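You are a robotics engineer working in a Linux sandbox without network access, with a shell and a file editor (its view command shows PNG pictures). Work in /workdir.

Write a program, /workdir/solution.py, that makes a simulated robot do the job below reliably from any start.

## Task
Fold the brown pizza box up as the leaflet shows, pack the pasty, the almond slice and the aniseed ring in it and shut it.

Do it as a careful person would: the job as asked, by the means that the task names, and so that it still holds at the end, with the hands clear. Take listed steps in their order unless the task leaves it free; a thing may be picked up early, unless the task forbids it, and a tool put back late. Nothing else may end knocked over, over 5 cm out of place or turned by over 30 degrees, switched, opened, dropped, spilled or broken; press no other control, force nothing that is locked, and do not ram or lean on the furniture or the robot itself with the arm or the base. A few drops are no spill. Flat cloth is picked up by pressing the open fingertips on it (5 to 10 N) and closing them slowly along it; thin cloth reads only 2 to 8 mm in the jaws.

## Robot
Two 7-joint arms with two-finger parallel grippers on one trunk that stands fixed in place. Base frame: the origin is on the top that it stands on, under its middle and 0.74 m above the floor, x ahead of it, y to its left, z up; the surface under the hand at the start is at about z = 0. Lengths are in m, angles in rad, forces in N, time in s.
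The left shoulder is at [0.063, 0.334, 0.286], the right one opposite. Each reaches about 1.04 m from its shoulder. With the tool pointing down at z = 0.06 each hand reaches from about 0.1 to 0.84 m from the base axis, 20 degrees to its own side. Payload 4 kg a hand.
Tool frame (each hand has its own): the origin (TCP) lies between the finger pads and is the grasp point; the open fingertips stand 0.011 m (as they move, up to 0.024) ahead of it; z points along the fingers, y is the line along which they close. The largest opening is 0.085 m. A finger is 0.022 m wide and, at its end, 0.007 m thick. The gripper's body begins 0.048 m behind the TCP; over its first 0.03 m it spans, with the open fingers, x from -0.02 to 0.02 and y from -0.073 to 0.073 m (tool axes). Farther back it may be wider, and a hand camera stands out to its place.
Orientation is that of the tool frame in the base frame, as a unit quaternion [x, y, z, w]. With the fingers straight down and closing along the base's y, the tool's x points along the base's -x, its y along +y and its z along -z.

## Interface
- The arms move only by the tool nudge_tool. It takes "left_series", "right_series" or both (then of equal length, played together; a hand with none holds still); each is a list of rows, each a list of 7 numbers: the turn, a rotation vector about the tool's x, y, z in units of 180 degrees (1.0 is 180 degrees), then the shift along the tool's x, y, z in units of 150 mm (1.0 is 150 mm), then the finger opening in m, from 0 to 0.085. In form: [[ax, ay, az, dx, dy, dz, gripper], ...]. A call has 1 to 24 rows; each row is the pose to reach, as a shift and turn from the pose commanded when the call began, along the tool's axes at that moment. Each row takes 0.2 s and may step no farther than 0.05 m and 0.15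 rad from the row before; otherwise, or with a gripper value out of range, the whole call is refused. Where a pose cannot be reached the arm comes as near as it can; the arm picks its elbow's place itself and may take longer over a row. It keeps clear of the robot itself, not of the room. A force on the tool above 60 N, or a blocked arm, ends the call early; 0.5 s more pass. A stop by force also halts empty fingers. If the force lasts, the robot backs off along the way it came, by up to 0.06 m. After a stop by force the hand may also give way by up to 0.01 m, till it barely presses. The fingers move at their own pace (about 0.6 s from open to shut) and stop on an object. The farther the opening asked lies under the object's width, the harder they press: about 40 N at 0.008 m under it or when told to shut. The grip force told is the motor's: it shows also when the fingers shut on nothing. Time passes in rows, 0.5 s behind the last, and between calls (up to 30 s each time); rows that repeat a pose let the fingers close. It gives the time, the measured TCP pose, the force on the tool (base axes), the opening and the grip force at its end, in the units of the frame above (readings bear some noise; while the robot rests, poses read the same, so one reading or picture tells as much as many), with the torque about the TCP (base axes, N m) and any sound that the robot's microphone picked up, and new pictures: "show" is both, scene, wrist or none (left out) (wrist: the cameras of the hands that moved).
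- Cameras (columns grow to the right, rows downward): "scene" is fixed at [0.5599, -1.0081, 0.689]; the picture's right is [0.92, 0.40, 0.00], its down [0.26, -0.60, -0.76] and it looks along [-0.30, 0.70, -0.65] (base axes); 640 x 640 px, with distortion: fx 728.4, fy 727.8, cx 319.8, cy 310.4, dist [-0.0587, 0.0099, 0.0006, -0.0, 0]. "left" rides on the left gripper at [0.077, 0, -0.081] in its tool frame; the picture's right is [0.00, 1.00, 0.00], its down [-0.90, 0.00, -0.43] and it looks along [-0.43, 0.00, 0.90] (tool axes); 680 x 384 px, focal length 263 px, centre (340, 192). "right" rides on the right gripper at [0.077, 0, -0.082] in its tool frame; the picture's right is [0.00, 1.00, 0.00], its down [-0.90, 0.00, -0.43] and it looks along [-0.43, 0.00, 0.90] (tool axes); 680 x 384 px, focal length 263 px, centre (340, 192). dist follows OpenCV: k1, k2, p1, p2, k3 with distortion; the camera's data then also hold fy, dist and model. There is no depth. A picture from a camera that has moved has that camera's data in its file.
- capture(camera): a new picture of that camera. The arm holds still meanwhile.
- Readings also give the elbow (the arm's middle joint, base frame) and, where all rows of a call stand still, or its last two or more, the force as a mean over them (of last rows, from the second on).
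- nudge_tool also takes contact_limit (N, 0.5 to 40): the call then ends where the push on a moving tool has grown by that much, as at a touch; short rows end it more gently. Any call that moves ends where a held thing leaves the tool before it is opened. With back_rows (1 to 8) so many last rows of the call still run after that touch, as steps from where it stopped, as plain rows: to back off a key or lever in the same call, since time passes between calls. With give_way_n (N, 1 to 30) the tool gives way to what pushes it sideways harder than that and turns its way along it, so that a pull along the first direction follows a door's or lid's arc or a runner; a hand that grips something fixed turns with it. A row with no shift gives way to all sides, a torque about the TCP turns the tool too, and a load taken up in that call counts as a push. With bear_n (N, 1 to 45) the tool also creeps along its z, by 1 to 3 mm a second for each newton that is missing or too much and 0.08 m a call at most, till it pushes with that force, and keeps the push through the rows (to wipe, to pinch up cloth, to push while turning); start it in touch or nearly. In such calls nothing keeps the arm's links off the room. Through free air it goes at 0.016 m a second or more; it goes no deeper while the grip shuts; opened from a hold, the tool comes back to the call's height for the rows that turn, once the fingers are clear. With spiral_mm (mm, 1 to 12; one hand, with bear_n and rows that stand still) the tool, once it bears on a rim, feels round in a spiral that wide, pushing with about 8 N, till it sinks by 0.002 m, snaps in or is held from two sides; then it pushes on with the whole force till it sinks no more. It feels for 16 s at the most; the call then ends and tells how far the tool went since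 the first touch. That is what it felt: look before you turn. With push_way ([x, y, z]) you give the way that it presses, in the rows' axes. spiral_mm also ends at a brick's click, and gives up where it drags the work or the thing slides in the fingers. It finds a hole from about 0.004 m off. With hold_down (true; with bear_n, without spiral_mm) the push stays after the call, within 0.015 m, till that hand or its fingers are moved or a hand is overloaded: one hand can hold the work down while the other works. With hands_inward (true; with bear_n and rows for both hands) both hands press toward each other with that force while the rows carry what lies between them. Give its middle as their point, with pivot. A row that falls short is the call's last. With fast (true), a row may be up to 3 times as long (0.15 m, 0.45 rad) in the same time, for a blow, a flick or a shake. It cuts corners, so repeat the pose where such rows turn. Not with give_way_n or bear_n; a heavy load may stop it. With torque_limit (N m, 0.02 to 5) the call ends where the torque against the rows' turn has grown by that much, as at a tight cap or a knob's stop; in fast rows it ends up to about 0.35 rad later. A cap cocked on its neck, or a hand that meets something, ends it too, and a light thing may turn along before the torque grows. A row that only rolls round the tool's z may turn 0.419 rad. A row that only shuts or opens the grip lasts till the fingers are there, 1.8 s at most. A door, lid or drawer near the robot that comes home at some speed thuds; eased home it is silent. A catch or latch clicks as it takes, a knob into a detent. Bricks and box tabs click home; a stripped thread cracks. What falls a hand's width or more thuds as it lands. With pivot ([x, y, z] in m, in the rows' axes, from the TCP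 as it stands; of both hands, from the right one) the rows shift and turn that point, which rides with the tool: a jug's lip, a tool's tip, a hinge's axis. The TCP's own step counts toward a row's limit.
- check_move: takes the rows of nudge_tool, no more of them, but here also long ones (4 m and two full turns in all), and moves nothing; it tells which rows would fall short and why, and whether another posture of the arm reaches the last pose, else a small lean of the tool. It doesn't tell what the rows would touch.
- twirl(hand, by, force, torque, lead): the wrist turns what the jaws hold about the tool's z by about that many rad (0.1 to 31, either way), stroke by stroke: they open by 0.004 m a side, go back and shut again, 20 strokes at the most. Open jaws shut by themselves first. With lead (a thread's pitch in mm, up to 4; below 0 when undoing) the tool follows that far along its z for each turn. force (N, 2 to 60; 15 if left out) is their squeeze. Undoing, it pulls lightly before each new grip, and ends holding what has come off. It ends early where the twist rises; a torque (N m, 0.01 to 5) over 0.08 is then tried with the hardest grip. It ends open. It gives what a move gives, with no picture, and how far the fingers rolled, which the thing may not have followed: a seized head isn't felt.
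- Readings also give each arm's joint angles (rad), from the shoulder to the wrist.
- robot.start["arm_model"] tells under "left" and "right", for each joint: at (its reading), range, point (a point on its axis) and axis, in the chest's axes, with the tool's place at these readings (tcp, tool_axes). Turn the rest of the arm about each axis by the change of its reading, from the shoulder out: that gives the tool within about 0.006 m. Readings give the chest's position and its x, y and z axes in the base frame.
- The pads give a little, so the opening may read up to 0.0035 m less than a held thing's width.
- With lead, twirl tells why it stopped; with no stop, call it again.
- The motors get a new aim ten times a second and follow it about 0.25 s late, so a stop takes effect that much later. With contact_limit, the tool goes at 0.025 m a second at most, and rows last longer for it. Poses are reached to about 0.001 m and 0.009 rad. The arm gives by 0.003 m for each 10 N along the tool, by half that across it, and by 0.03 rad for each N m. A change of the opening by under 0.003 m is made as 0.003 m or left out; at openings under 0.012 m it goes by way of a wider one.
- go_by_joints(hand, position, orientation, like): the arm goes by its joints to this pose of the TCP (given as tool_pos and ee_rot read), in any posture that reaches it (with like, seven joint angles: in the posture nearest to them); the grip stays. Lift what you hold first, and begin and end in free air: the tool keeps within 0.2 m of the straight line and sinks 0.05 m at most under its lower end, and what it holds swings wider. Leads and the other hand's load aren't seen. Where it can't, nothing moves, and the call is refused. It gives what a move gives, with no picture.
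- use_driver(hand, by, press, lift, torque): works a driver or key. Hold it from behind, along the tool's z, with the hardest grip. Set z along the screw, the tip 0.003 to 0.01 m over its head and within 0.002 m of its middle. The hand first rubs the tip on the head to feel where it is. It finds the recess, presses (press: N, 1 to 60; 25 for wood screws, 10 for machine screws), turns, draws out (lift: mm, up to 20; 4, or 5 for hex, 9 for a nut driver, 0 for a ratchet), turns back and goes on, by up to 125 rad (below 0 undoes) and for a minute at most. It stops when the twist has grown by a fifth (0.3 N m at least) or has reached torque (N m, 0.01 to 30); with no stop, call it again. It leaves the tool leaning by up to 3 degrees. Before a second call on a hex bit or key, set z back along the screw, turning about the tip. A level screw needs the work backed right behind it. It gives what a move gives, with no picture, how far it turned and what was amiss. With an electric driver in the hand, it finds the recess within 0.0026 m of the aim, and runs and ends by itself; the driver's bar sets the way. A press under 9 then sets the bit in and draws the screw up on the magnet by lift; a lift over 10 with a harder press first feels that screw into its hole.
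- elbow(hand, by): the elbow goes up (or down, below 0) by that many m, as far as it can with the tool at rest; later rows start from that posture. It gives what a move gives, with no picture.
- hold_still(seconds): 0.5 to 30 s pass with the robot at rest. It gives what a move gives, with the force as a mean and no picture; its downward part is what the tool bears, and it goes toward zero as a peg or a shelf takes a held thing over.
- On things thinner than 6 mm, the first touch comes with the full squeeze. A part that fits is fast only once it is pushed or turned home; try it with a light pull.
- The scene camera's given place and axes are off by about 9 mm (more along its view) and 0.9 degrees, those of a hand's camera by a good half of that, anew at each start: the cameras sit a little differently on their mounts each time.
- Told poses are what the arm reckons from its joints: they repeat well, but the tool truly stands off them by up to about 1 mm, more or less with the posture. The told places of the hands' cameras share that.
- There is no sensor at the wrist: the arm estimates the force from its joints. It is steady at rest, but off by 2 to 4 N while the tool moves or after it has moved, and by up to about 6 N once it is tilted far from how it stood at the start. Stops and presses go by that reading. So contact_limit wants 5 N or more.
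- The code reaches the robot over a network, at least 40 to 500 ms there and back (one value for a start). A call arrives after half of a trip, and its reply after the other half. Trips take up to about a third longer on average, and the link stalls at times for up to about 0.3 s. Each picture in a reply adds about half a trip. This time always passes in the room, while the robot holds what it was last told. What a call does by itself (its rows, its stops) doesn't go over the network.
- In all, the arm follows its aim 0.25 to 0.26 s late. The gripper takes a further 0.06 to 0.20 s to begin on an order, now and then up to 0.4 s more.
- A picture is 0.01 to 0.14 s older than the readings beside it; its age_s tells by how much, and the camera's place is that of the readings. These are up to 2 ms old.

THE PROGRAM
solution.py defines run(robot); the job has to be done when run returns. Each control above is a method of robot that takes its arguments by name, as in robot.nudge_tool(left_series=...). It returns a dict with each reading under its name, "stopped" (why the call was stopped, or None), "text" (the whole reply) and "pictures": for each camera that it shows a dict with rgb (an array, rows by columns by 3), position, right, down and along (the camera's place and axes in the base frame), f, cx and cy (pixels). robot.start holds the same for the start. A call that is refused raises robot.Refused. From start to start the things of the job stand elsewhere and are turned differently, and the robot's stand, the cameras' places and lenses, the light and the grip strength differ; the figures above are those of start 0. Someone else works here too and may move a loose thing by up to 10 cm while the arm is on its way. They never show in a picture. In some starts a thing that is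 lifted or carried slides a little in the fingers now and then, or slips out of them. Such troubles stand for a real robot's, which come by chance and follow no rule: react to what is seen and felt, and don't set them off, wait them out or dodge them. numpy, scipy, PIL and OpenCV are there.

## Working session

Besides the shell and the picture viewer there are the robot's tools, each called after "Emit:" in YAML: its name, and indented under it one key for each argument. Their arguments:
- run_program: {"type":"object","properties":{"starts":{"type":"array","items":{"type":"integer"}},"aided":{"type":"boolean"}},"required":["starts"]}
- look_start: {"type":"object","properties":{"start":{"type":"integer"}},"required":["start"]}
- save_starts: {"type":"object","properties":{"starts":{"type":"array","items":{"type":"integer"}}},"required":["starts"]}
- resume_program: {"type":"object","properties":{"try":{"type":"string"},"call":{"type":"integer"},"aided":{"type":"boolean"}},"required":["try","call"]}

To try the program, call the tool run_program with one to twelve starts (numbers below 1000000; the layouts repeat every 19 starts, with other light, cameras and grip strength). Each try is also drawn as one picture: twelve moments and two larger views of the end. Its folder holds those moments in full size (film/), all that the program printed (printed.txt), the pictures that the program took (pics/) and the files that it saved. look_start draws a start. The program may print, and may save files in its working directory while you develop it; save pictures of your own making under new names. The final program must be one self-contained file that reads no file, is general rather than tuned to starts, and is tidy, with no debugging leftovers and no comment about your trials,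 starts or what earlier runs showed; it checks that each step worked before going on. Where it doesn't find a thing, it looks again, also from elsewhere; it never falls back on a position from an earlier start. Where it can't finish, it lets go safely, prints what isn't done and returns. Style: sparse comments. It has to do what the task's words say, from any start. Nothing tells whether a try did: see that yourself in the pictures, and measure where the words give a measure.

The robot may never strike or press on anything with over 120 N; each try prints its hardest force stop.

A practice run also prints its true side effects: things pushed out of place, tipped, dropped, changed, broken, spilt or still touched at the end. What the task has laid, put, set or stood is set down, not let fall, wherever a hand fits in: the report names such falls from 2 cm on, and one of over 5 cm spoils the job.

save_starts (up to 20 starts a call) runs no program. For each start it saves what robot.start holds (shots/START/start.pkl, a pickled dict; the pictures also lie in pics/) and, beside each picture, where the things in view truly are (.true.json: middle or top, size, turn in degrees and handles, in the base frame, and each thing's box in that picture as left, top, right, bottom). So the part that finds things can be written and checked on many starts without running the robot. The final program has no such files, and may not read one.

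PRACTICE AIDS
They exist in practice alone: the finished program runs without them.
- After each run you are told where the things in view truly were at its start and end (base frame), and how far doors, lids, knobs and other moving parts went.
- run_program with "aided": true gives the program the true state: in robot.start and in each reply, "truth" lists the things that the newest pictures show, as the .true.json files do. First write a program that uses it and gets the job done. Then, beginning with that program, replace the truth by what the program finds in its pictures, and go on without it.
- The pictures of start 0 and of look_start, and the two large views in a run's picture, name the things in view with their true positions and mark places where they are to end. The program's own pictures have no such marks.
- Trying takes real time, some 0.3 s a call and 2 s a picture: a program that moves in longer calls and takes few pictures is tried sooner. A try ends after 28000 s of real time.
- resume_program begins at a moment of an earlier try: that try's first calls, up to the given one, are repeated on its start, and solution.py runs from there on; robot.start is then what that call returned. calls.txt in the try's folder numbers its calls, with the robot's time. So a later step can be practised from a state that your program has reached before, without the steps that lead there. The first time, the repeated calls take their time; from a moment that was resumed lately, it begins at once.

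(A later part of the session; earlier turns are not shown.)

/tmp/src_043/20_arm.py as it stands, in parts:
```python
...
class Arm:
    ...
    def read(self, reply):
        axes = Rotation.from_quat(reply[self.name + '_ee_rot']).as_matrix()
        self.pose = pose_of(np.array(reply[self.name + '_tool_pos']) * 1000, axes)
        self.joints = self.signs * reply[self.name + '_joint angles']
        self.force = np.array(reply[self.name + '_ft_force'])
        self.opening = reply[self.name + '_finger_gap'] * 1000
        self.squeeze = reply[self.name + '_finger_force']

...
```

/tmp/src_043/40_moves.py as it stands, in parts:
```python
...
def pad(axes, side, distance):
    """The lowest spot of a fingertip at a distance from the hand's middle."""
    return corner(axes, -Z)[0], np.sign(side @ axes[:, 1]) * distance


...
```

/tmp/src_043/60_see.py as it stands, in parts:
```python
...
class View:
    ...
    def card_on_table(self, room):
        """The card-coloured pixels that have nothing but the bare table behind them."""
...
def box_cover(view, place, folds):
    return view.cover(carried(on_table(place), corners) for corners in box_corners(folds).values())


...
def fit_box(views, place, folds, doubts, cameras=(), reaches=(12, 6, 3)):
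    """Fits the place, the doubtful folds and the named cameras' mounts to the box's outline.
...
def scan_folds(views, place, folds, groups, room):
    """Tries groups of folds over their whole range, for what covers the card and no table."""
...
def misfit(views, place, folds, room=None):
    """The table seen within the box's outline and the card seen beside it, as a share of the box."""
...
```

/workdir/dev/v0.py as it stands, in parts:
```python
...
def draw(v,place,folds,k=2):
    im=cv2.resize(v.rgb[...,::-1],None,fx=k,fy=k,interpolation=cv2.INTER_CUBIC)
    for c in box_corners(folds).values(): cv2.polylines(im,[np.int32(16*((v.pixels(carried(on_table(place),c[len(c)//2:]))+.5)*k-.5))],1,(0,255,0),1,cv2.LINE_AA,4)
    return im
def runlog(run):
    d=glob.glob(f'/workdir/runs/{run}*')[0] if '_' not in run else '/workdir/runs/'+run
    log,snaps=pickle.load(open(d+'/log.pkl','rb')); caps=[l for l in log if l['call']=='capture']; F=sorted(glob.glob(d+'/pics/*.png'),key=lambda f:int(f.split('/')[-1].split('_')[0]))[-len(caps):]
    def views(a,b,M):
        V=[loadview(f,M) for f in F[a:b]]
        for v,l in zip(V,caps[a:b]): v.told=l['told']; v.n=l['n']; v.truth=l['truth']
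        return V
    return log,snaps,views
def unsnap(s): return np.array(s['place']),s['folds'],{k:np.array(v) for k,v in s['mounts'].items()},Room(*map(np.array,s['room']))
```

```bash
cd /workdir && cat src/70_rig.py src/80_job.py
```

```text
# ---------------------------------------------------------------- the robot

TABLE_TOP = Solid(pose_of(-500 * Z, np.eye(3)), (3000, 3000, 500))


class Slipped(Failed):
    """What a hand was carrying has left it."""


class Rig:
    """Moves the arms and takes the pictures."""

    def __init__(self, robot):
        self.robot = robot
        self.arms = [Arm(name, robot.start) for name in ('left', 'right')]
        self.mounts = {camera: np.zeros(6) for camera in ('left', 'right', 'scene')}
        self.clicks = 0

    def other(self, arm):
        return self.arms[arm is self.arms[0]]

    def views(self, *cameras):
        places = {arm.name: {'position': (arm.pose @ [*CAMERA, 1])[:3] / 1000} for arm in self.arms}
        return [View(camera, self.robot.capture(camera=camera)['pictures'][camera] | places.get(camera, {}),
                     self.mounts) for camera in cameras or self.mounts]

    def note(self, reply):
        self.clicks += sum(line.count('click') for line in re.findall('heard:.*', reply['text']))
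        for arm in self.arms:
            arm.read(reply)
            if reply['stopped'] or arm.name + ' hand out of reach' in reply['text']:
                arm.aim = arm.pose
        return reply

    def play(self, tracks, frame=np.eye(4), stride=30, carrying=False):
        """Takes one or both arms through waypoints, which are given in a frame."""
        now = {arm: (arm.aim, arm.gap) for arm in self.arms}
        rows = []
        for ways in zip(*tracks.values()):
            legs = {}
            for arm, way in zip(tracks, ways):
                way = moved(way, frame)
                start, end = now[arm][0], arm.loaded(way.pose, way.force, way.at)
                twist = Rotation.from_matrix(start[:3, :3].T @ end[:3, :3]).as_rotvec()
                legs[arm] = start, (end - start)[:3, 3], twist, way.gap
            count = 1 + int(max(max(norm(shift) / stride, norm(twist) / 0.12) for _, shift, twist, _ in legs.values()))
            for part in np.arange(1, count + 1) / count:
                for arm, (start, shift, twist, gap) in legs.items():
                    axes = start[:3, :3] @ Rotation.from_rotvec(part * twist).as_matrix()
                    now = now | {arm: (pose_of(start[:3, 3] + part * shift, axes), gap)}
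                rows.append(now)
            rows += [now] * round(5 * ways[0].pause)
        while rows:
            batch, rows = rows[:24], rows[24:]
            reply = self.send(batch, [arm for arm in self.arms if arm in tracks or arm.aim is not now[arm][0]])
            if 'held thing left' in (reply['stopped'] or ''):
                if carrying:
                    raise Slipped('it slipped from the fingers')
                rows = batch[int(re.search(r'row (\d+)', reply['stopped'])[1]) - 1:] + rows
            elif reply['stopped'] or 'out of reach' in reply['text']:
                raise Failed(reply['stopped'] or re.search('.*out of reach.*', reply['text'])[0])

    def feel_through(self, arm, ways, frame):
        while ways:
            count = next((i + 1 for i, way in enumerate(ways) if way.check), len(ways))
            self.play({arm: ways[:count]}, frame)
            way, ways = moved(ways[count - 1], frame), ways[count:]
            if way.check == 'grip':
                opening = np.inf
                while arm.opening < opening - 0.5:
                    opening = arm.opening
                    self.play({arm: [way]})
            elif way.check:
                along = way.force / norm(way.force)
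                farther = ((arm.pose @ np.linalg.inv(way.pose) @ [*way.at, 1])[:3] - way.at) @ along
                frame = shifted(frame, np.clip(farther if way.check == 'touch' else -farther, -5, 5) * along)

    def send(self, rows, arms):
        series = {}
        for arm in arms:
            changes = np.linalg.inv(arm.aim) @ [row[arm][0] for row in rows]
            series[arm.name + '_series'] = np.c_[
                Rotation.from_matrix(changes[:, :3, :3]).as_rotvec() / np.pi, changes[:, :3, 3] / 150,
                [np.clip(row[arm][1], 0, 85) / 1000 for row in rows]].tolist()
        reply = self.robot.nudge_tool(**series)
        for arm in arms:
            arm.aim, arm.gap = rows[-1][arm]
        return self.note(reply)

    def nudge(self, arm, by=(0, 0, 0), gap=None, **options):
        way = Way(shifted(arm.aim, by), arm.gap if gap is None else gap)
        self.play({arm: [way]}, **options)

    def let_go(self):
        """Takes the load off both hands, frees the fingers and lifts them."""
        self.play({arm: [Way(arm.pose, arm.gap)] for arm in self.arms})
        for arm in sorted(self.arms, key=lambda arm: -arm.pose[2, 3]):
            if arm.opening > 1.5 and arm.squeeze > 1:
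                self.nudge(arm, gap=min(85, arm.opening + 12))
            if arm.pose[2, 3] < 100:
                self.nudge(arm, (100 - arm.pose[2, 3]) * Z)

    def grip_gently(self, arm, width):
        """Shuts the fingers bit by bit, each time from a wider gap, till they just hold."""
        for gap in np.arange(width, width - 10, -0.7):
            self.play({arm: [Way(arm.aim, gap + 5), Way(arm.aim, gap, pause=0.6)]})
            if arm.squeeze > 2.9:
                return
        raise Slipped('there is nothing between the fingers')

    def swing(self, arm, joints):
        pose = arm.links(joints)[2]
        reply = self.robot.go_by_joints(
            hand=arm.name, position=(pose[:3, 3] / 1000).tolist(), like=(joints * arm.signs).tolist(),
            orientation=Rotation.from_matrix(pose[:3, :3]).as_quat().tolist())
        arm.aim = pose
        if self.note(reply)['stopped']:
            raise Failed(reply['stopped'])

    def travel(self, arm, joints, gap, solids):
        """Takes one arm to a posture if a way is free, and tells whether it did."""
        if gap < arm.gap:
            self.nudge(arm, gap=gap)
        if arm.opening > arm.gap + 2 and arm.squeeze > 2:
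            self.nudge(arm, gap=85)
            self.nudge(arm, 50 * Z)
        other = self.other(arm)
        route = plan_route(arm, joints, arm.gap, solids + [TABLE_TOP], other.balls(other.joints, other.gap))
        if route is None:
            return False
        for target in route:
            if abs(arm.links(target)[2] - arm.aim).max() > 0.02 or abs(target - arm.joints).max() > 0.25:
                self.swing(arm, target)
        if gap != arm.gap:
            self.nudge(arm, gap=gap)
        return True

    def bring(self, goals, solids):
        """Takes arms to their postures and gaps; one that has no goal goes to rest."""
        waiting = {arm: (arm.rest, arm.gap) for arm in self.arms if arm not in goals} | goals
        for attempt in range(4):
            waiting = {arm: goal for arm, goal in waiting.items() if not self.travel(arm, *goal, solids)}
            if not waiting:
                return
            if attempt:
                other = self.other(next(iter(waiting)))
                waiting.setdefault(other, (other.joints, other.gap))
                self.travel(other, other.rest, other.gap, solids)
        raise Failed('the arms find no free way')


# ---------------------------------------------------------------- the job

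class Job:
    def __init__(self, robot):
        self.rig = Rig(robot)
        self.arms = self.rig.arms
        self.troubles = (Failed, robot.Refused)
        self.place, self.room = None, None
        self.folds = dict.fromkeys(list(PANELS)[1:], 0)
        self.packed = {}

    @property
    def frame(self):
        return on_table(self.place)

    @property
    def solids(self):
        return self.room.solids + [solid._replace(pose=self.frame @ solid.pose) for solid in box_solids(self.folds)]

    @property
    def corners(self):
        corners = box_corners(self.folds)
        return carried(self.frame, np.vstack([corners['floor'], corners['lid']]))

    def viewpoints(self, arm, target, height, solids):
        """Postures from which a hand's camera looks down on a point, the most upright first."""
        poses = []
        for tilt, aside, toward, side in itertools.product((15, 0), (0, 70, 140, 220), range(0, 360, 45),
                                                           range(0, 360, 30)):
            axes = down(side, -tilt, side)
            camera = np.array([*target[:2] + aside * ray(toward), height])
            poses.append((aside - tilt, pose_of(camera - axes @ CAMERA, axes)))
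        joints, spare = arm.posture(np.array([pose for _, pose in sorted(poses, key=lambda pair: pair[0])]))
        balls, other = arm.balls(joints, 85), self.rig.other(arm)
        spare = np.min([2 * spare, clearance(*balls, solids), apart(balls, other.balls(other.rest, 85))], 0)
        if spare.max() < 30:
            raise Failed('there is no place to look from')
        return joints[spare >= 30]

    def look_from(self, arm, target, height, solids, roll=None):
        postures = self.viewpoints(arm, target, height, solids)
        roll = arm.joints[6] if roll is None else roll
        posture = postures[(abs(postures[:, 6] - roll) + np.linspace(0, 2, len(postures))).argmin()]
        self.rig.bring({arm: (posture, 85)}, solids)
        return self.rig.views(arm.name)

    def survey(self):
        """Finds everything on the table, and from the flat blank how the cameras truly sit."""
        rig = self.rig
        middle = np.mean([arm.pose[:3, 3] for arm in self.arms], 0) * [0.6, 1, 0]
        for arm in self.arms:
            rig.nudge(arm, max(0, 310 - arm.pose[2, 3]) * Z)
        unknown = ROBOT_BODY + [TABLE_TOP._replace(pose=shifted(TABLE_TOP.pose, 265 * Z))]
        for height, roll in ((440, 1.3), (480, 0.8), (410, 1.8)):
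            rig.mounts.update({camera: np.zeros(6) for camera in rig.mounts})
            views = rig.views('left', 'right')
            rig.bring({}, unknown)
            views += rig.views()
            self.place = search_box(views, middle, (500, 650, 180), self.folds)
            for arm, sign in itertools.product(self.arms, (-1, 1)):
                views += self.look_from(arm, self.frame @ (0, 70, 0, 1), height, unknown, sign * roll)
            self.place = search_box(views[-4:], self.place, (300, 300, 180), self.folds)
            self.place, _, doubt = fit_box(views, self.place, self.folds, {}, list(rig.mounts), (16, 8, 4))
            self.room = search_room(views, self.place)
            if self.room and doubt < 1 and misfit(views, self.place, self.folds) < 0.02:
                for arm in self.arms[::-1]:
                    views += self.look_from(arm, self.frame @ (0, 30, 0, 1), 240, self.solids, 0)
                self.place, _, _ = fit_box(views, self.place, self.folds, {}, list(rig.mounts), (8, 4, 3))
                if misfit(views[-2:], self.place, self.folds) < 0.02:
                    return
        raise Failed('the flat box, the board or the leaflet is not in sight')

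    def measure(self, views, changed=()):
        """Updates the box's place and folds; the changed groups of folds may stand anyhow."""
        doubts = {name: 4 for name, angle in self.folds.items() if angle not in (0, 90)}
        loose = [names for names in (HINGED_LID, *WINGS) if names[-1] in doubts and names not in changed]
        for arm in [None, *sorted(self.arms, key=lambda arm: norm(arm.pose[:2, 3] - self.place[:2]))]:
            if arm:
                views = views + self.look_from(arm, self.frame @ (0, 70, 0, 1), 400, self.solids)
            for reach, groups in ((0, [*changed]), (160, [*changed, *loose])):
                place = search_box(views, self.place, (reach, reach, 45), self.folds) if reach else self.place
                unknown = doubts | {name: 20 for names in groups for name in names}
                place, folds, doubt = fit_box(views, place, self.folds, unknown)
                if groups:
                    folds = scan_folds(views, place, self.folds, groups, self.room)
                    place, folds, doubt = fit_box(views, place, folds, unknown)
                if doubt < 0.6 and misfit(views, place, folds, self.room) < 0.015:
                    self.place, self.folds = place, folds
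                    return
        raise Failed('the box is not in sight')

    def slide(self, places):
        """Moves the box along by one of its walls, taking a new hold where need be."""
        walls = [((side * 86, y), 90) for side, name in SIDES.items() for y in (0, 50, -50)
                 if self.folds[name + ' side'] > 75]
        walls += [((x, -88), 0) for x in (0, 45, -45) if self.rig.clicks]
        grips = [Move(grip_wall(at, down(side + flip) @ turn(Y, lean)), EASY - abs(lean) / 5)
                 for at, side in walls for flip in (0, 180) for lean in (0, 20, -20, 35, -35)]
        raised = [solid for solid in box_solids(self.folds) if solid.pose[2, 3] > 45]
        grips = [grip for grip in grips
                 if all(clearance(*hand_balls(way.pose, way.gap), raised) > 8 for way in grip.ways)]
        while len(places) > 1:
            frames, options = on_table([self.place, *places[1:]]), []
            for arm, grip in itertools.product(self.arms, grips):
                spare = np.minimum.accumulate(move_room(arm, grip, frames, self.room))
                options += [(int((spare > 4).sum()), spare[spare > 4][-1], arm, grip)] if spare[1] > 4 else []
            best = 1, 0, None
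            for count, spare, arm, grip in sorted(options, key=lambda option: option[:2], reverse=True)[:12]:
                above, grasp = grip.ways
                ways = [moved(above, frames[0]), *(moved(grasp, frame) for frame in frames[:count])]
                part, _, left = trace(arm, ways, np.eye(4), self.room.solids)
                count = int((np.minimum.accumulate(left) > 2).sum()) - 1
                spare = min(spare, left[:count + 1].min(initial=EASY)) - abs(part.joints - arm.joints).max()
                best = max(best, (count, spare, part), key=lambda option: option[:2])
            count, _, part = best
            if not part:
                raise Failed('no hand can move the box')
            self.rig.bring({part.arm: (part.joints, part.ways[0].gap)}, self.solids)
            self.rig.play({part.arm: part.ways[1:2]})
            self.rig.nudge(part.arm, gap=0)
            self.rig.play({part.arm: [way._replace(pose=shifted(way.pose, Z), gap=0)
                                      for way in part.ways[1:count + 1]]}, stride=12)
            self.place, places = places[count - 1], places[count - 1:]
            self.rig.nudge(part.arm, gap=part.ways[0].gap)
            self.rig.nudge(part.arm, 60 * Z)
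            self.measure(self.rig.views())

    def choose(self, groups):
        """The next step and the arms' parts in it; the box is moved where there is no room."""
        can_slide = max(self.folds[name + ' side'] for name in SIDES.values()) > 75
        for least, slide in itertools.product((13, 8, 3), (can_slide, False)):
            for make in groups[0]:
                step = make(self.folds)
                if parts := plan_step(step, self.arms, self.frame, self.room, least):
                    return make, parts
            if slide:
                places = plan_slide(groups, self.place, self.folds, self.arms, self.room, least + 2)
                if places is not None:
                    self.slide(places)
        raise Failed('there is no room to ' + step.name)

    def attempt(self, make, parts):
        """Carries a step out and tells whether it worked."""
        rig, planned = self.rig, self.corners
        rig.bring({part.arm: (part.joints, part.ways[0].gap) for part in parts}, self.solids)
        self.measure(rig.views())
        if norm(self.corners - planned).max() > 25:
            return False
        step = make(self.folds)
        tracks = {part.arm: moves[part.number].ways for part, moves in zip(parts, (step.moves, step.helps))}
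        try:
            if holds_still(parts[-1].ways):
                (worker, work), (holder, holding) = tracks.items()
                rig.play({holder: holding}, self.frame)
                rig.feel_through(worker, work, self.frame)
                rig.play({holder: holding[::-1]}, self.frame)
            else:
                rig.play(tracks, self.frame)
        except self.troubles:
            rig.let_go()
        self.folds = step.stages[-1]
        self.measure(rig.views(), step.wanted)
        return self.meets(step)

    def meets(self, step):
        return self.rig.clicks >= step.clicks and all(low <= sum(self.folds[name] for name in names) <= high
                                                      for names, (low, high) in step.wanted.items())

    def fold(self, groups):
        groups, misses = [list(group) for group in groups], 0
        while groups:
            make, parts = self.choose(groups + SHUTTING)
            if self.attempt(make, parts):
                groups[0].remove(make)
                groups, misses = [group for group in groups if group], 0
            elif (misses := misses + 1) == 4:
                raise Failed('could not ' + make(self.folds).name)

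    def shut(self):
        for _ in range(7):
            wings_in = self.meets(lower_lid(self.folds))
            if self.attempt(*self.choose(SHUTTING[1:] if wings_in else SHUTTING)) and wings_in:
                return
        raise Failed('the lid does not stay shut')

    def level(self, place):
        """The height of what a pastry lies on at a place."""
        if (abs(seen_from(self.room.board, place)[:2]) < (62, 134)).all():
            return 12
        return CARD if (abs(seen_from(self.place, place)[:2]) < 90).all() else 0

    def find_food(self, food, targets):
        """Looks for a pastry from above one point after another, then from beside them."""
        for aside, target in itertools.product(((0, 0), (70, 70), (-70, -70)), targets):
            arm = min(self.arms, key=lambda arm: norm(arm.shoulder[:2] - target[:2]))
            views = self.look_from(arm, target[:2] + aside, 290, self.solids)
            board, score = search_board(views, self.room.board, 130, self.place, self.folds)
            if score > 1.3:
                self.room.board = board
            if (place := search_food(views, food, target[:2] + aside, 200, self.level(target))) is not None:
                return place
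        raise Failed(f'the {food.name} is not in sight')

    def carry(self, food, place):
        """Tries to lay a pastry into the box, and tells where the hand left it."""
        rig, level = self.rig, self.level(place)
        for least in (12, 20, None):
            spot = free_slot(food, self.packed)
            slot = np.r_[(self.frame @ [*spot[:2], 0, 1])[:2], self.place[2] + spot[2]]
            high = [solid for solid in self.solids if solid.pose[2, 3] > 45 or solid.half[2] > 45]
            if part := plan_carry(food, place, level, slot, self.frame, self.arms, high):
                break
            arm = min(self.arms, key=lambda arm: norm(arm.shoulder[:2] - place[:2]))
            places = least and plan_slide([[reach_in]], self.place, self.folds, [arm, arm], self.room, least)
            if places is None:
                raise Failed(f'there is no room to carry the {food.name}')
            self.slide(places)
        arm, (_, grip, *over, lay, away) = part.arm, part.ways
        rig.bring({arm: (part.joints, food.width + 28)}, self.solids)
        seen = search_food(rig.views(arm.name), food, place, 40, level)
        if seen is None or norm(seen[:2] - place[:2]) > 10:
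            return place
        try:
            rig.play({arm: [grip._replace(pose=shifted(grip.pose, (seen - place) * [0.5, 0.5, 0]), gap=arm.gap)]})
            rig.grip_gently(arm, food.width)
            for ways in (over[:1], over[1:], [lay]):
                rig.play({arm: [way._replace(gap=arm.gap) for way in ways]}, stride=18, carrying=True)
            rig.nudge(arm, gap=arm.gap + 12)
            rig.play({arm: [away._replace(gap=arm.gap)]})
        except self.troubles:
            rig.let_go()
        return arm.pose[:3, 3]

    def pack(self, food):
        targets = [self.room.board, self.place]
        for _ in range(6):
            place = self.find_food(food, targets)
            spot = seen_from(self.place, place)
            if abs(carried(on_table(spot), food.outline(0))[:, :2] - (0, 4)).max() < 78:
                self.packed[food] = spot
                return
            targets = [self.carry(food, place), self.room.board, self.place]
        raise Failed(f'the {food.name} does not stay in the fingers')

    def leave(self):
        with contextlib.suppress(*self.troubles):
            self.rig.let_go()
            if self.room:
                self.rig.bring({}, self.solids)


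def run(robot):
    job = Job(robot)
    tasks = [('find the things', job.survey), ('fold the box', partial(job.fold, FOLDING)),
             *((f'pack the {food.name}', partial(job.pack, food)) for food in FOODS),
             ('shut the box', job.shut)]
    try:
        while tasks:
            tasks[0][1]()
            tasks.pop(0)
    except job.troubles as trouble:
        print(f'Stopped: {trouble}. Not done: {", ".join(name for name, _ in tasks)}.')
    job.leave()
```

```bash
cd /workdir && cat dev/trace.py dev/v0.py dev/an5.py dev/resume.py dev/x3.py dev/ms.py dev/build.sh dev/ed.py; for s in 0 4 17; do echo == $s; cat runs/044_start$s/trace.txt | cut -c1-220; done
```

```text
# ======== development tracing (not part of the final program)
import pickle as _pk, traceback as _tb
np.set_printoptions(precision=1, suppress=True, linewidth=220)
_SH={'inner wall':'iw','rim':'wt','front wall':'fw','right front ear':'rfe','left front ear':'lfe','right back ear':'rbe','left back ear':'lbe','right side':'rs','left side':'ls','back wall':'bw','lid':'lid','flap':'flap','right wing':'rw','left wing':'lw','right tab':'rt','left tab':'lt'}
_TN={'wall top':'rim','lid flap':'flap','right lid wing':'right wing','left lid wing':'left wing'}
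class _Spy:
    def __init__(s, robot):
        s.r=robot; s.start=robot.start; s.Refused=robot.Refused; s.log=[]; s.n=0; s.t=0; s.truth={}; s.lines=[]; s.snaps=[]; s.pics=0
    def __getattr__(s, name):
        def call(**kw):
            s.n+=1
            try: r=getattr(s.r,name)(**kw)
            except s.Refused as e: s.say('REFUSED',name,e); raise
            s.t=r.get('t',s.t); s.pics+=name=='capture'
            tr={_TN.get(n:=t['name'].replace('brown pizza box ',''),n):t|{'n':s.n} for t in r.get('truth',[])}; s.truth.update(tr)
            s.log.append({k:v for k,v in r.items() if k not in('pictures','truth')}|{'call':name,'kw':kw,'n':s.n,'truth':tr})
            ex=[l for l in r['text'].split('\n') if any(k in l for k in ('stopped','reach','heard'))]
            if ex: s.say('  !',*[l[:150] for l in ex])
            return r
        return call
    def say(s,*a):
        s.lines.append(f'#{s.n} {s.t:.0f}s '+' '.join(map(str,a))); open('trace.txt','w').write('\n'.join(s.lines)+'\n')
    def true_place(s):
        P={'right side':(86.5,0),'left side':(-86.5,0),'front wall':(0,-91.5),'back wall':(0,91.5)}; fresh={n:t for n,t in s.truth.items() if t['n']>s.n-4}
        A=[complex(*v) for n,v in P.items() if n in fresh]; Q=[complex(*fresh[n]['pivot'][:2])*1e3 for n in P if n in fresh]
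        if len(A)<2: return None,fresh
        A=np.array(A);Q=np.array(Q); a=np.angle(np.sum((Q-Q.mean())*np.conj(A-A.mean()))); o=Q.mean()-A.mean()*np.exp(1j*a)
        return np.array([o.real,o.imag,np.degrees(a)]),fresh
def _state(job,names=()):
    s=job.rig.robot; p,fresh=s.true_place()
    return f"{job.place} err{(job.place-p) if p is not None else ''} "+' '.join(f"{_SH[n]}={a:.0f}"+(f"({fresh[n]['now']:.0f})" if n in fresh and abs(fresh[n]['now']-a)>1.5 else '') for n,a in job.folds.items() if n in names or n in fresh and abs(fresh[n]['now']-a)>7)
def _wrap(name,before=None,after=None):
    f=getattr(Job,name)
    def g(job,*a,**k):
        if before: before(job,*a,**k)
        try: r=f(job,*a,**k)
        except Exception as e: job.rig.robot.say('  EXC in',name,repr(e)[:200]); raise
        if after: after(job,r,*a,**k)
        return r
    setattr(Job,name,g)
def _snap(job,tag,**more):
    s=job.rig.robot
    s.snaps.append(dict(tag=tag,n=s.n,pics=s.pics,place=job.place.tolist(),folds={k:float(v) for k,v in job.folds.items()},mounts={k:v.tolist() for k,v in job.rig.mounts.items()},room=[job.room.table.tolist(),job.room.board.tolist(),job.room.leaflet.tolist()],clicks=job.rig.clicks,true=s.true_place(),**more))
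    _pk.dump((s.log,s.snaps),open('log.pkl','wb'))
def _way(p): w=p.ways[len(p.ways)//2]; z=w.pose[:3,2]; return f"{p.arm.name[0]}:at{p.ways[0].at[:2].round()} tilt{np.degrees(np.arccos(-z[2])):.0f}@{np.degrees(np.arctan2(-z[1],-z[0])):.0f} cam{np.degrees(np.arctan2(w.pose[1,0],w.pose[0,0])):.0f}"
_wrap('survey',after=lambda j,r:(j.rig.robot.say('SURVEY',_state(j),'board',j.room.board,'leaflet',j.room.leaflet,*j.rig.mounts.values()),_snap(j,'survey')))
_wrap('choose',before=lambda j,g:_snap(j,'choose',left=[[m(j.folds).name for m in x] for x in g]))
_wrap('attempt',before=lambda j,m,parts:j.rig.robot.say('STEP',m(j.folds).name,*map(_way,parts)),after=lambda j,r,m,p:j.rig.robot.say('   ',r,_state(j,sum(m(j.folds).wanted,()))))
_wrap('slide',before=lambda j,p:j.rig.robot.say('SLIDE',p[-1],len(p)),after=lambda j,r,*a:j.rig.robot.say('   ',_state(j)))
_wrap('measure',before=lambda j,v,names=():_snap(j,'measure',views=len(v),names=list(names)),after=lambda j,r,v,names=():(_snap(j,'measured'),not names and j.folds['lid']+j.folds['back wall']>40 and j.rig.robot.say('    pre',_state(j,('back wall','lid','right wing','left wing')))))
_wrap('look_from',before=lambda j,arm,t,h,*a:j.room and any(j.folds.values()) and j.rig.robot.say('  look',arm.name,h))
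def _food(j,r,food,t):
    t=j.rig.robot.truth.get(food.name); j.rig.robot.say('FOOD',food.name,r,'err',r-[t['centre'][0]*1e3,t['centre'][1]*1e3,t['yaw']] if t else '')
_wrap('find_food',after=_food)
_wrap('pack',before=lambda j,f:_snap(j,'pack',food=f.name))
_gg=Rig.grip_gently
def _g(r,arm,w): _gg(r,arm,w); r.robot.say(f'   grip {arm.gap:.1f} {arm.squeeze}')
Rig.grip_gently=_g
_vw=Rig.views
def _v(r,*c):
    V=_vw(r,*c)
    for v,l in zip(V,r.robot.log[-len(V):]): l['told']=v.told
    return V
Rig.views=_v
_ft=Rig.play
def _p(r,tracks,frame=np.eye(4),**k):
    _ft(r,tracks,frame,**k)
    for arm,w in tracks.items():
        if w[-1].check=='grip': r.robot.lines[-1]+=f' g{arm.opening:.1f}'
        elif w[-1].check:
            way=moved(w[-1],frame); al=way.force/norm(way.force); r.robot.lines[-1]+=f" [{((arm.pose@np.linalg.inv(way.pose)@[*way.at,1])[:3]-way.at)@al:.1f} {-arm.force@al:.0f}N]"
Rig.play=_p
_nt=Rig.note
def _n(r,reply):
    _nt(r,reply); r.robot.log[-1]['aims']={a.name:(a.aim,a.gap) for a in r.arms}; return reply
Rig.note=_n
_run=run
def run(robot):
    spy=_Spy(robot)
    try: _run(spy)
    except Exception: spy.say(_tb.format_exc()[-700:])
    _pk.dump((spy.log,spy.snaps),open('log.pkl','wb'))
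import sys,pickle,time,glob,json
sys.path.insert(0,'/workdir/dev')
exec(''.join(open(f).read() for f in sorted(glob.glob('/workdir/src/*.py'))))
from maps import T
np.set_printoptions(precision=2,suppress=True,linewidth=200)
def pl(t): return np.array([t['centre'][0]*1e3,t['centre'][1]*1e3,t['yaw']])
def mounts0(): return {k:np.zeros(6) for k in ('left','right','scene')}
def loadview(f,M):
    j=json.load(open(f[:-4]+'.json')); j['rgb']=cv2.imread(f)[...,::-1]; v=View(f.split('_')[-1][:-4],j,M); v.rgb=j['rgb']; v.f=f; return v
def draw(v,place,folds,k=2):
    im=cv2.resize(v.rgb[...,::-1],None,fx=k,fy=k,interpolation=cv2.INTER_CUBIC)
    for c in box_corners(folds).values(): cv2.polylines(im,[np.int32(16*((v.pixels(carried(on_table(place),c[len(c)//2:]))+.5)*k-.5))],1,(0,255,0),1,cv2.LINE_AA,4)
    return im
def runlog(run):
    d=glob.glob(f'/workdir/runs/{run}*')[0] if '_' not in run else '/workdir/runs/'+run
    log,snaps=pickle.load(open(d+'/log.pkl','rb')); caps=[l for l in log if l['call']=='capture']; F=sorted(glob.glob(d+'/pics/*.png'),key=lambda f:int(f.split('/')[-1].split('_')[0]))[-len(caps):]
    def views(a,b,M):
        V=[loadview(f,M) for f in F[a:b]]
        for v,l in zip(V,caps[a:b]): v.told=l['told']; v.n=l['n']; v.truth=l['truth']
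        return V
    return log,snaps,views
def unsnap(s): return np.array(s['place']),s['folds'],{k:np.array(v) for k,v in s['mounts'].items()},Room(*map(np.array,s['room']))
exec(open('/workdir/dev/v0.py').read())
import vis
np.set_printoptions(precision=0)
def table(s):
    st=pickle.load(open(f'/workdir/shots/{s}/start.pkl','rb')); g=np.arange(-1000,1000,5.); P=np.stack([*np.meshgrid(g,g,indexing='ij'),np.zeros((400,400))],-1); m=np.zeros((400,400),bool)
    for c in st['pictures'].values():
        uv=vis.proj(c,P/1e3).astype(np.float32); im=cv2.remap(c['rgb'],uv[...,0],uv[...,1],cv2.INTER_LINEAR).astype(float)+8
        m|=np.log(im[...,2]/im[...,0])>0.3
    m=ndimage.binary_opening(m,iterations=2); return cv2.boxPoints(cv2.minAreaRect(P[m][:,:2].astype(np.float32)))
def setup(s):
    st=pickle.load(open(f'/workdir/shots/{s}/start.pkl','rb')); d=T(s)
    return [Arm(h,st) for h in ('left','right')],pl(d['brown pizza box']),Room(table(s),pl(d.get('baking board') or d['almond slice']),pl(d['brown pizza box leaflet']))
if __name__=='__main__':
  for s in map(int,sys.argv[1:]):
    arms,p,room=setup(s); folds={}; groups=[list(g) for g in FOLDING+SHUTTING]; out=f'{s} {p}'; t0=time.time()
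    while groups:
        got=None
        for least in (14,8,3):
            for again in (0,1):
                got=next(((mk,pl_) for mk in groups[0] if (pl_:=plan_step(mk(folds),arms,on_table(p),room,least))),None)
                if got or again or not folds: break
                t=time.time(); way=plan_slide(groups,p,folds,arms,room,least)
                if way is None: break
                p=way[-1]; out+=f' ->{p}({time.time()-t:.0f}s)'
            if got: break
        if not got: out+=' FAIL '+groups[0][0](folds).name; break
        st=got[0](folds); folds=st.stages[-1]; out+=' '+''.join(w[0] for w in st.name.split()[-3:])+got[1][0].arm.name[0].upper()+(str(least) if least<14 else '')
        for part in got[1]: part.arm.joints=part.joints
        groups[0].remove(got[0]); groups=[g for g in groups if g]
    print(out,f'{time.time()-t0:.0f}s',flush=True)
# resume.py RUN CALL xfile : builds solution.py with restore(robot)->job at that call
exec(open('/workdir/dev/v0.py').read())
import os
log,snaps,_=runlog(sys.argv[1]); n=int(sys.argv[2]); s=[s for s in snaps if s['n']<=n][-1]
d=glob.glob(f'/workdir/runs/{sys.argv[1]}*')[0]; st=pickle.load(open(f"/workdir/shots/{int(d.split('start')[-1])%19}/start.pkl",'rb'))
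arms=[Arm(h,st) for h in('left','right')]
for l in log:
    if l['n']>n or l['call']=='capture': continue
    last=l
    for a in arms:
        a.read(l); k=l['kw']
        if 'aims' in l: a.aim,a.gap=l['aims'][a.name]; continue
        if l['call']=='go_by_joints' and k['hand']==a.name: a.aim=pose_of(np.array(k['position'])*1e3,Rotation.from_quat(k['orientation']).as_matrix())
        if a.name+'_series' in k: r=np.array(k[a.name+'_series'][-1]); a.aim=a.aim@pose_of(r[3:6]*150,Rotation.from_rotvec(r[:3]*np.pi).as_matrix()); a.gap=r[6]*1e3
        if l['stopped']: a.aim=a.pose
J=lambda x: json.loads(json.dumps(x,default=lambda o:o.tolist()))
left=[x for x in snaps if x['n']<=n and 'left' in x][-1]['left']
state=J(dict({k:s[k] for k in('place','folds','mounts','room','clicks')},left=left,n=n,aims={a.name:(a.aim,a.gap) for a in arms},start={k:v for k,v in last.items() if k.startswith(('left_','right_','chest'))}|{'arm_model':st['arm_model']}))
open('/tmp/restore.py','w').write(f'''

_S={state!r}
def restore(robot):
    robot.start=_S['start']; robot.n=_S['n']; job=Job(robot); job.place=np.array(_S['place']); job.folds|=_S['folds']; job.room=Room(*map(np.array,_S['room']))
    job.rig.mounts.update({{k:np.array(v) for k,v in _S['mounts'].items()}}); job.rig.clicks=_S['clicks']
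    for a in job.arms: a.aim,a.gap=np.array(_S['aims'][a.name][0]),_S['aims'][a.name][1]
    robot.say('RESUME'); return job
def rest_of(job,groups):
    L=[x for x in _S['left'] if 'lead' not in x[0] and 'shut' not in x[0]]; g=[list(x) for x in groups[len(groups)-len(L):]]; g[0]=[m for m in g[0] if m(job.folds).name in L[0]]; return g
def show(job,arm,tag=''):
    s=job.rig.robot; R=job.frame[:3,:3]
    s.say(tag,(arm.pose[:3,3]+tip_length(arm.opening)*arm.pose[:3,2]-job.frame[:3,3])@R,'F',arm.force@R,f'g{{arm.opening:.1f}}/{{arm.squeeze:.0f}}',' '.join(f"{{_SH[k]}}={{t['now']:.0f}}" for k,t in s.truth.items() if k in _WATCH and t['n']==s.n))
''')
os.system('sh /workdir/dev/build.sh /tmp/restore.py '+' '.join(sys.argv[3:]))
def run(robot):
    job=restore(robot)
    try:
        if _S['n']==335:
            t=job.room.table; c=t.mean(0); job.room=Room(c+(t-c)*0.88,job.room.board,job.room.leaflet)
        if 'lead' not in _S['left'][0][0] and 'shut' not in _S['left'][0][0]:
            job.fold(rest_of(job,FOLDING))
            for food in FOODS: job.pack(food)
        job.shut()
    finally: job.leave()
# replay a measure call: ms.py RUN N  (first measure snapshot at or after call N)
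exec(open('/workdir/dev/v0.py').read())
log,snaps,rv=runlog(sys.argv[1]); i=[i for i,s in enumerate(snaps) if s['tag']=='measure' and s['n']>=int(sys.argv[2])][0]; s=snaps[i]
place,folds,M,room=unsnap(s); e=snaps[i+1] if i+1<len(snaps) else s
views=rv(s['pics']-s['views'],e['pics'],M)
print(s['names'],[v.f[-13:] for v in views],{k:round(v) for k,v in e['folds'].items() if v},{k:t['now'] for k,t in s['true'][1].items() if abs(t.get('now',0))>1})
ims=[draw(v,np.array(e['place']),e['folds'],1) for v in views]
out=[]
for v,im in zip(views,ims):
    if v.camera=='scene':
        c=v.pixels(carried(on_table(place),np.array([[0,60,30.]])))[0]; im=draw(v,np.array(e['place']),e['folds'],2); im=cv2.getRectSubPix(im,(680,384),tuple(2*c))
    out.append(im)
if len(out)%2: out.append(out[0]*0)
cv2.imwrite('/tmp/o.png',np.vstack([np.hstack(out[i:i+2]) for i in range(0,len(out),2)]))
cd /workdir; cat src/*.py "$@" dev/trace.py > solution.py
def sub(p,a,b):
    import glob
    p=glob.glob('/workdir/src/'+p+'*')[0] if p[0].isdigit() else '/workdir/'+p
    s=open(p).read(); assert s.count(a)>=1,(p,a); open(p,'w').write(s.replace(a,b))
def between(p,a,b,new):
    import glob
    p=glob.glob('/workdir/src/'+p+'*')[0]; s=open(p).read(); i=s.index(a); j=s.index(b,i+1) if b else len(s); open(p,'w').write(s[:i]+new+s[j:])
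== 0
#23 67s SURVEY [ 263.4 -376.6   23.2] err[ 0.7 -0.6  0.1]  board [ 498.  -468.4  -27.8] leaflet [424.3 -49.  -31.8] [ 4.7 -1.9 -4.3 -0.1  0.1 -0. ] [ 4.4 -3.6  1.5 -0.6 -1.1 -0.2] [ 0.6 -0.3  6.4 -0.  -1.   0.2]
#23 67s STEP fold up the right side r:at[133.   0.] tilt13@-68 cam-91 l:at[ 0. 50.] tilt38@90 cam-0 [0.2 6N] [0.4 15N] [0.0 15N] [-1.9 24N]
#43 109s     True [ 263.7 -376.7   23.1] err[ 1.2 -0.7  0.1] rs=95(92)
#43 109s SLIDE [ 263.7 -346.7   89.1] 12
#54 149s     [ 263.  -346.9   89.1] err[0.5 0.6 0.1] 
#54 149s STEP fold up the left side r:at[-133.  -50.] tilt5@-180 cam-90 l:at[25.  0.] tilt38@-0 cam0 [0.4 6N] [1.4 11N] [0.3 14N] [-0.7 22N]
#72 187s     True [ 262.9 -349.2   89.3] err[ 0.4 -1.4  0.1] ls=94(92)
#72 187s STEP turn in the right back ear l:at[134. 118.] tilt12@-45 cam-91 r:at[-13. -43.] tilt20@-120 cam-120
#85 213s     True [ 262.6 -347.9   89.2] err[-0.2 -0.2 -0.2] rbe=89(84)
#85 213s STEP turn in the left back ear r:at[-133.  118.] tilt25@-135 cam-87 l:at[25.  0.] tilt20@-0 cam-90
#97 236s   look left 400
#101 247s   look right 400
#105 259s   EXC in measure Failed('the box is not in sight')
#105 259s   EXC in attempt Failed('the box is not in sight')
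== 4
#24 68s SURVEY [ 280.6 -442.6   69.2] err[ 1.1  0.1 -0.1]  board [ 479.9 -607.9  133.6] leaflet [ 568.4 -201.3  162.6] [ 1.8 -5.9 -4.1  0.5 -0.4 -0.2] [-0.6  3.3 -8.   0.   0.3  0.1] [ 0.3  2.9 -5.5  0.6  0.1 -0.3]
#24 68s   EXC in choose Failed('there is no room to fold up the left side')
== 17
#48 156s   EXC in survey Failed('the flat box, the board or the leaflet is not in sight')
```

```bash
cd /workdir && export OMP_NUM_THREADS=1 && python dev/ms.py 044_start0 96; cat dev/mall.py; ls runs/044_start0 runs/044_start17/pics
```

```text
[('left back ear',)] ['/117_left.png', '118_right.png', '119_scene.png'] {'right side': 86, 'right front ear': -37, 'right back ear': 83, 'left side': 96, 'left front ear': -34, 'left back ear': 86} {'right front ear': -36.6, 'left front ear': -35.0, 'right side': 85.7, 'left side': 84.3, 'right back ear': 83.6, 'left back ear': 86.8}
# misfit of recorded estimates and of the truth for all measures of a run
exec(open('/workdir/dev/v0.py').read())
for run in sys.argv[1:]:
    log,snaps,rv=runlog(run); o=[]
    for s,e in zip(snaps,snaps[1:]):
        if s['tag']!='measure' or e['tag']!='measured': continue
        place,folds,M,room=unsnap(e); views=rv(s['pics']-s['views'],e['pics'],M)
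        tf=folds|{k:t['now'] for k,t in e['true'][1].items() if k in folds}
        o.append(f"#{e['n']} {1e3*misfit(views,place,folds):.0f}/{1e3*misfit(views,place,folds,room):.0f}({1e3*misfit(views,place,tf,room):.0f})")
    print(run,*o)
runs/044_start0:
calls.txt
film
film.png
log.pkl
pics
printed.txt
solution.py
trace.txt

runs/044_start17/pics:
000_left.json
000_left.png
000_right.json
000_right.png
000_scene.json
000_scene.png
003_left.json
003_left.png
004_right.json
004_right.png
009_left.json
009_left.png
010_right.json
010_right.png
011_scene.json
011_scene.png
014_left.json
014_left.png
017_left.json
017_left.png
021_right.json
021_right.png
024_right.json
024_right.png
025_left.json
025_left.png
027_right.json
027_right.png
030_left.json
030_left.png
031_right.json
031_right.png
032_scene.json
032_scene.png
035_left.json
035_left.png
038_left.json
038_left.png
042_right.json
042_right.png
045_right.json
045_right.png
046_left.json
046_left.png
048_right.json
048_right.png
051_left.json
051_left.png
052_right.json
052_right.png
053_scene.json
053_scene.png
056_left.json
056_left.png
059_left.json
059_left.png
063_right.json
063_right.png
066_right.json
066_right.png
```

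View /tmp/o.png

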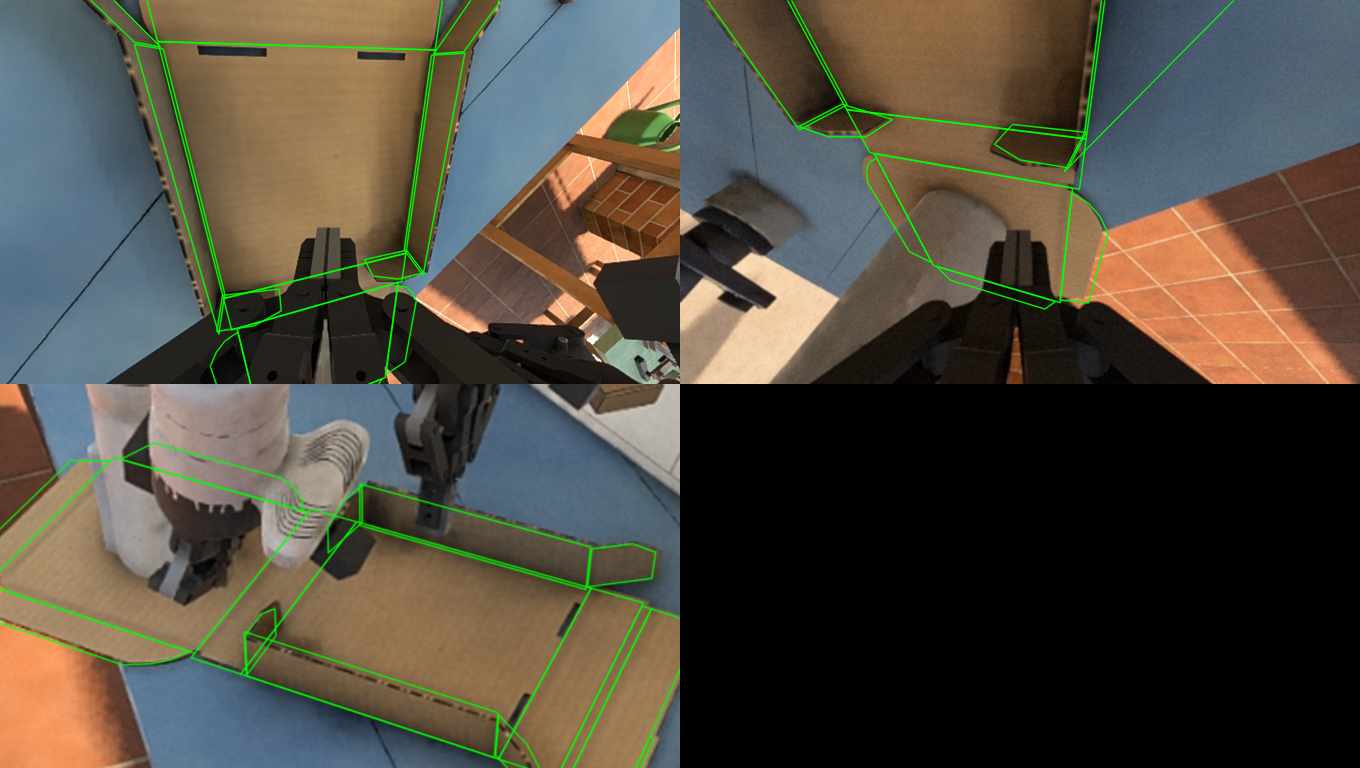

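```bash
cd /workdir && export OMP_NUM_THREADS=1 && cat > dev/mr.py <<'EOF'
# re-run a measure offline with all the pictures taken in it: mr.py RUN N [extra pics]
exec(open('/workdir/dev/v0.py').read())
log,snaps,rv=runlog(sys.argv[1]); i=[i for i,s in enumerate(snaps) if s['tag']=='measure' and s['n']>=int(sys.argv[2])][0]; s=snaps[i]
place0,folds0,M,room=unsnap(s); changed=[tuple(n) for n in s['names']]
end=snaps[i+1]['pics'] if i+1<len(snaps) else 10**6
allv=rv(s['pics']-s['views'],end,M)
doubts = {name: 4 for name, angle in folds0.items() if angle not in (0, 90)}
for n in range(s['views'],len(allv)+1):
    views=allv[:n]
    unknown = doubts | {name: 20 for names in changed for name in names}
    place, folds, doubt = fit_box(views, place0, folds0, unknown)
    if changed:
        folds = scan_folds(views, place, folds0, changed, room)
        place, folds, doubt = fit_box(views, place, folds, unknown)
    print(n,place,{k:round(v) for k,v in folds.items() if v},f'doubt {doubt:.2f} misfit {misfit(views,place,folds):.4f} {misfit(views,place,folds,room):.4f}',[round(misfit([v],place,folds,room),3) for v in views])
print('true',s['true'][0],{k:t['now'] for k,t in s['true'][1].items() if abs(t.get('now',0))>1})
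out=[]
for v in views:
    im=draw(v,place,folds,1); c=box_cover(v,place,folds)
    im[v.blue&ndimage.binary_erosion(c,iterations=4)]=(255,0,255); im[v.card_on_table(room)&~ndimage.binary_dilation(c,iterations=4)]=(0,0,255)
    out.append(cv2.resize(im,(384,384)) if v.camera=='scene' else im)
    if v.camera=='scene': out[-1]=np.pad(out[-1],((0,0),(0,296),(0,0)))
if len(out)%2: out.append(out[0]*0)
cv2.imwrite('/tmp/o.png',np.vstack([np.hstack(out[i:i+2]) for i in range(0,len(out),2)]))
EOF
python dev/mr.py 044_start0 96
```

```text
3 [ 266.19 -346.03   89.11] {'right side': 86, 'right front ear': -38, 'right back ear': 84, 'left side': 88, 'left front ear': -36, 'left back ear': 89} doubt 0.14 misfit 0.0626 0.0626 [np.float64(0.005), np.float64(0.157), np.float64(0.0)]
4 [ 266.25 -345.07   88.86] {'right side': 87, 'right front ear': -38, 'right back ear': 82, 'left side': 87, 'left front ear': -35, 'left back ear': 91} doubt 0.14 misfit 0.0530 0.0532 [np.float64(0.005), np.float64(0.155), np.float64(0.0), np.float64(0.001)]
5 [ 266.78 -345.4    89.  ] {'right side': 87, 'right front ear': -37, 'right back ear': 82, 'left side': 87, 'left front ear': -36, 'left back ear': 89} doubt 0.11 misfit 0.0453 0.0455 [np.float64(0.005), np.float64(0.156), np.float64(0.0), np.float64(0.001), np.float64(0.001)]
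true [ 265.5  -345.5    89.04] {'right front ear': -36.6, 'left front ear': -35.0, 'right side': 85.7, 'left side': 84.3, 'right back ear': 83.6, 'left back ear': 86.8}
```

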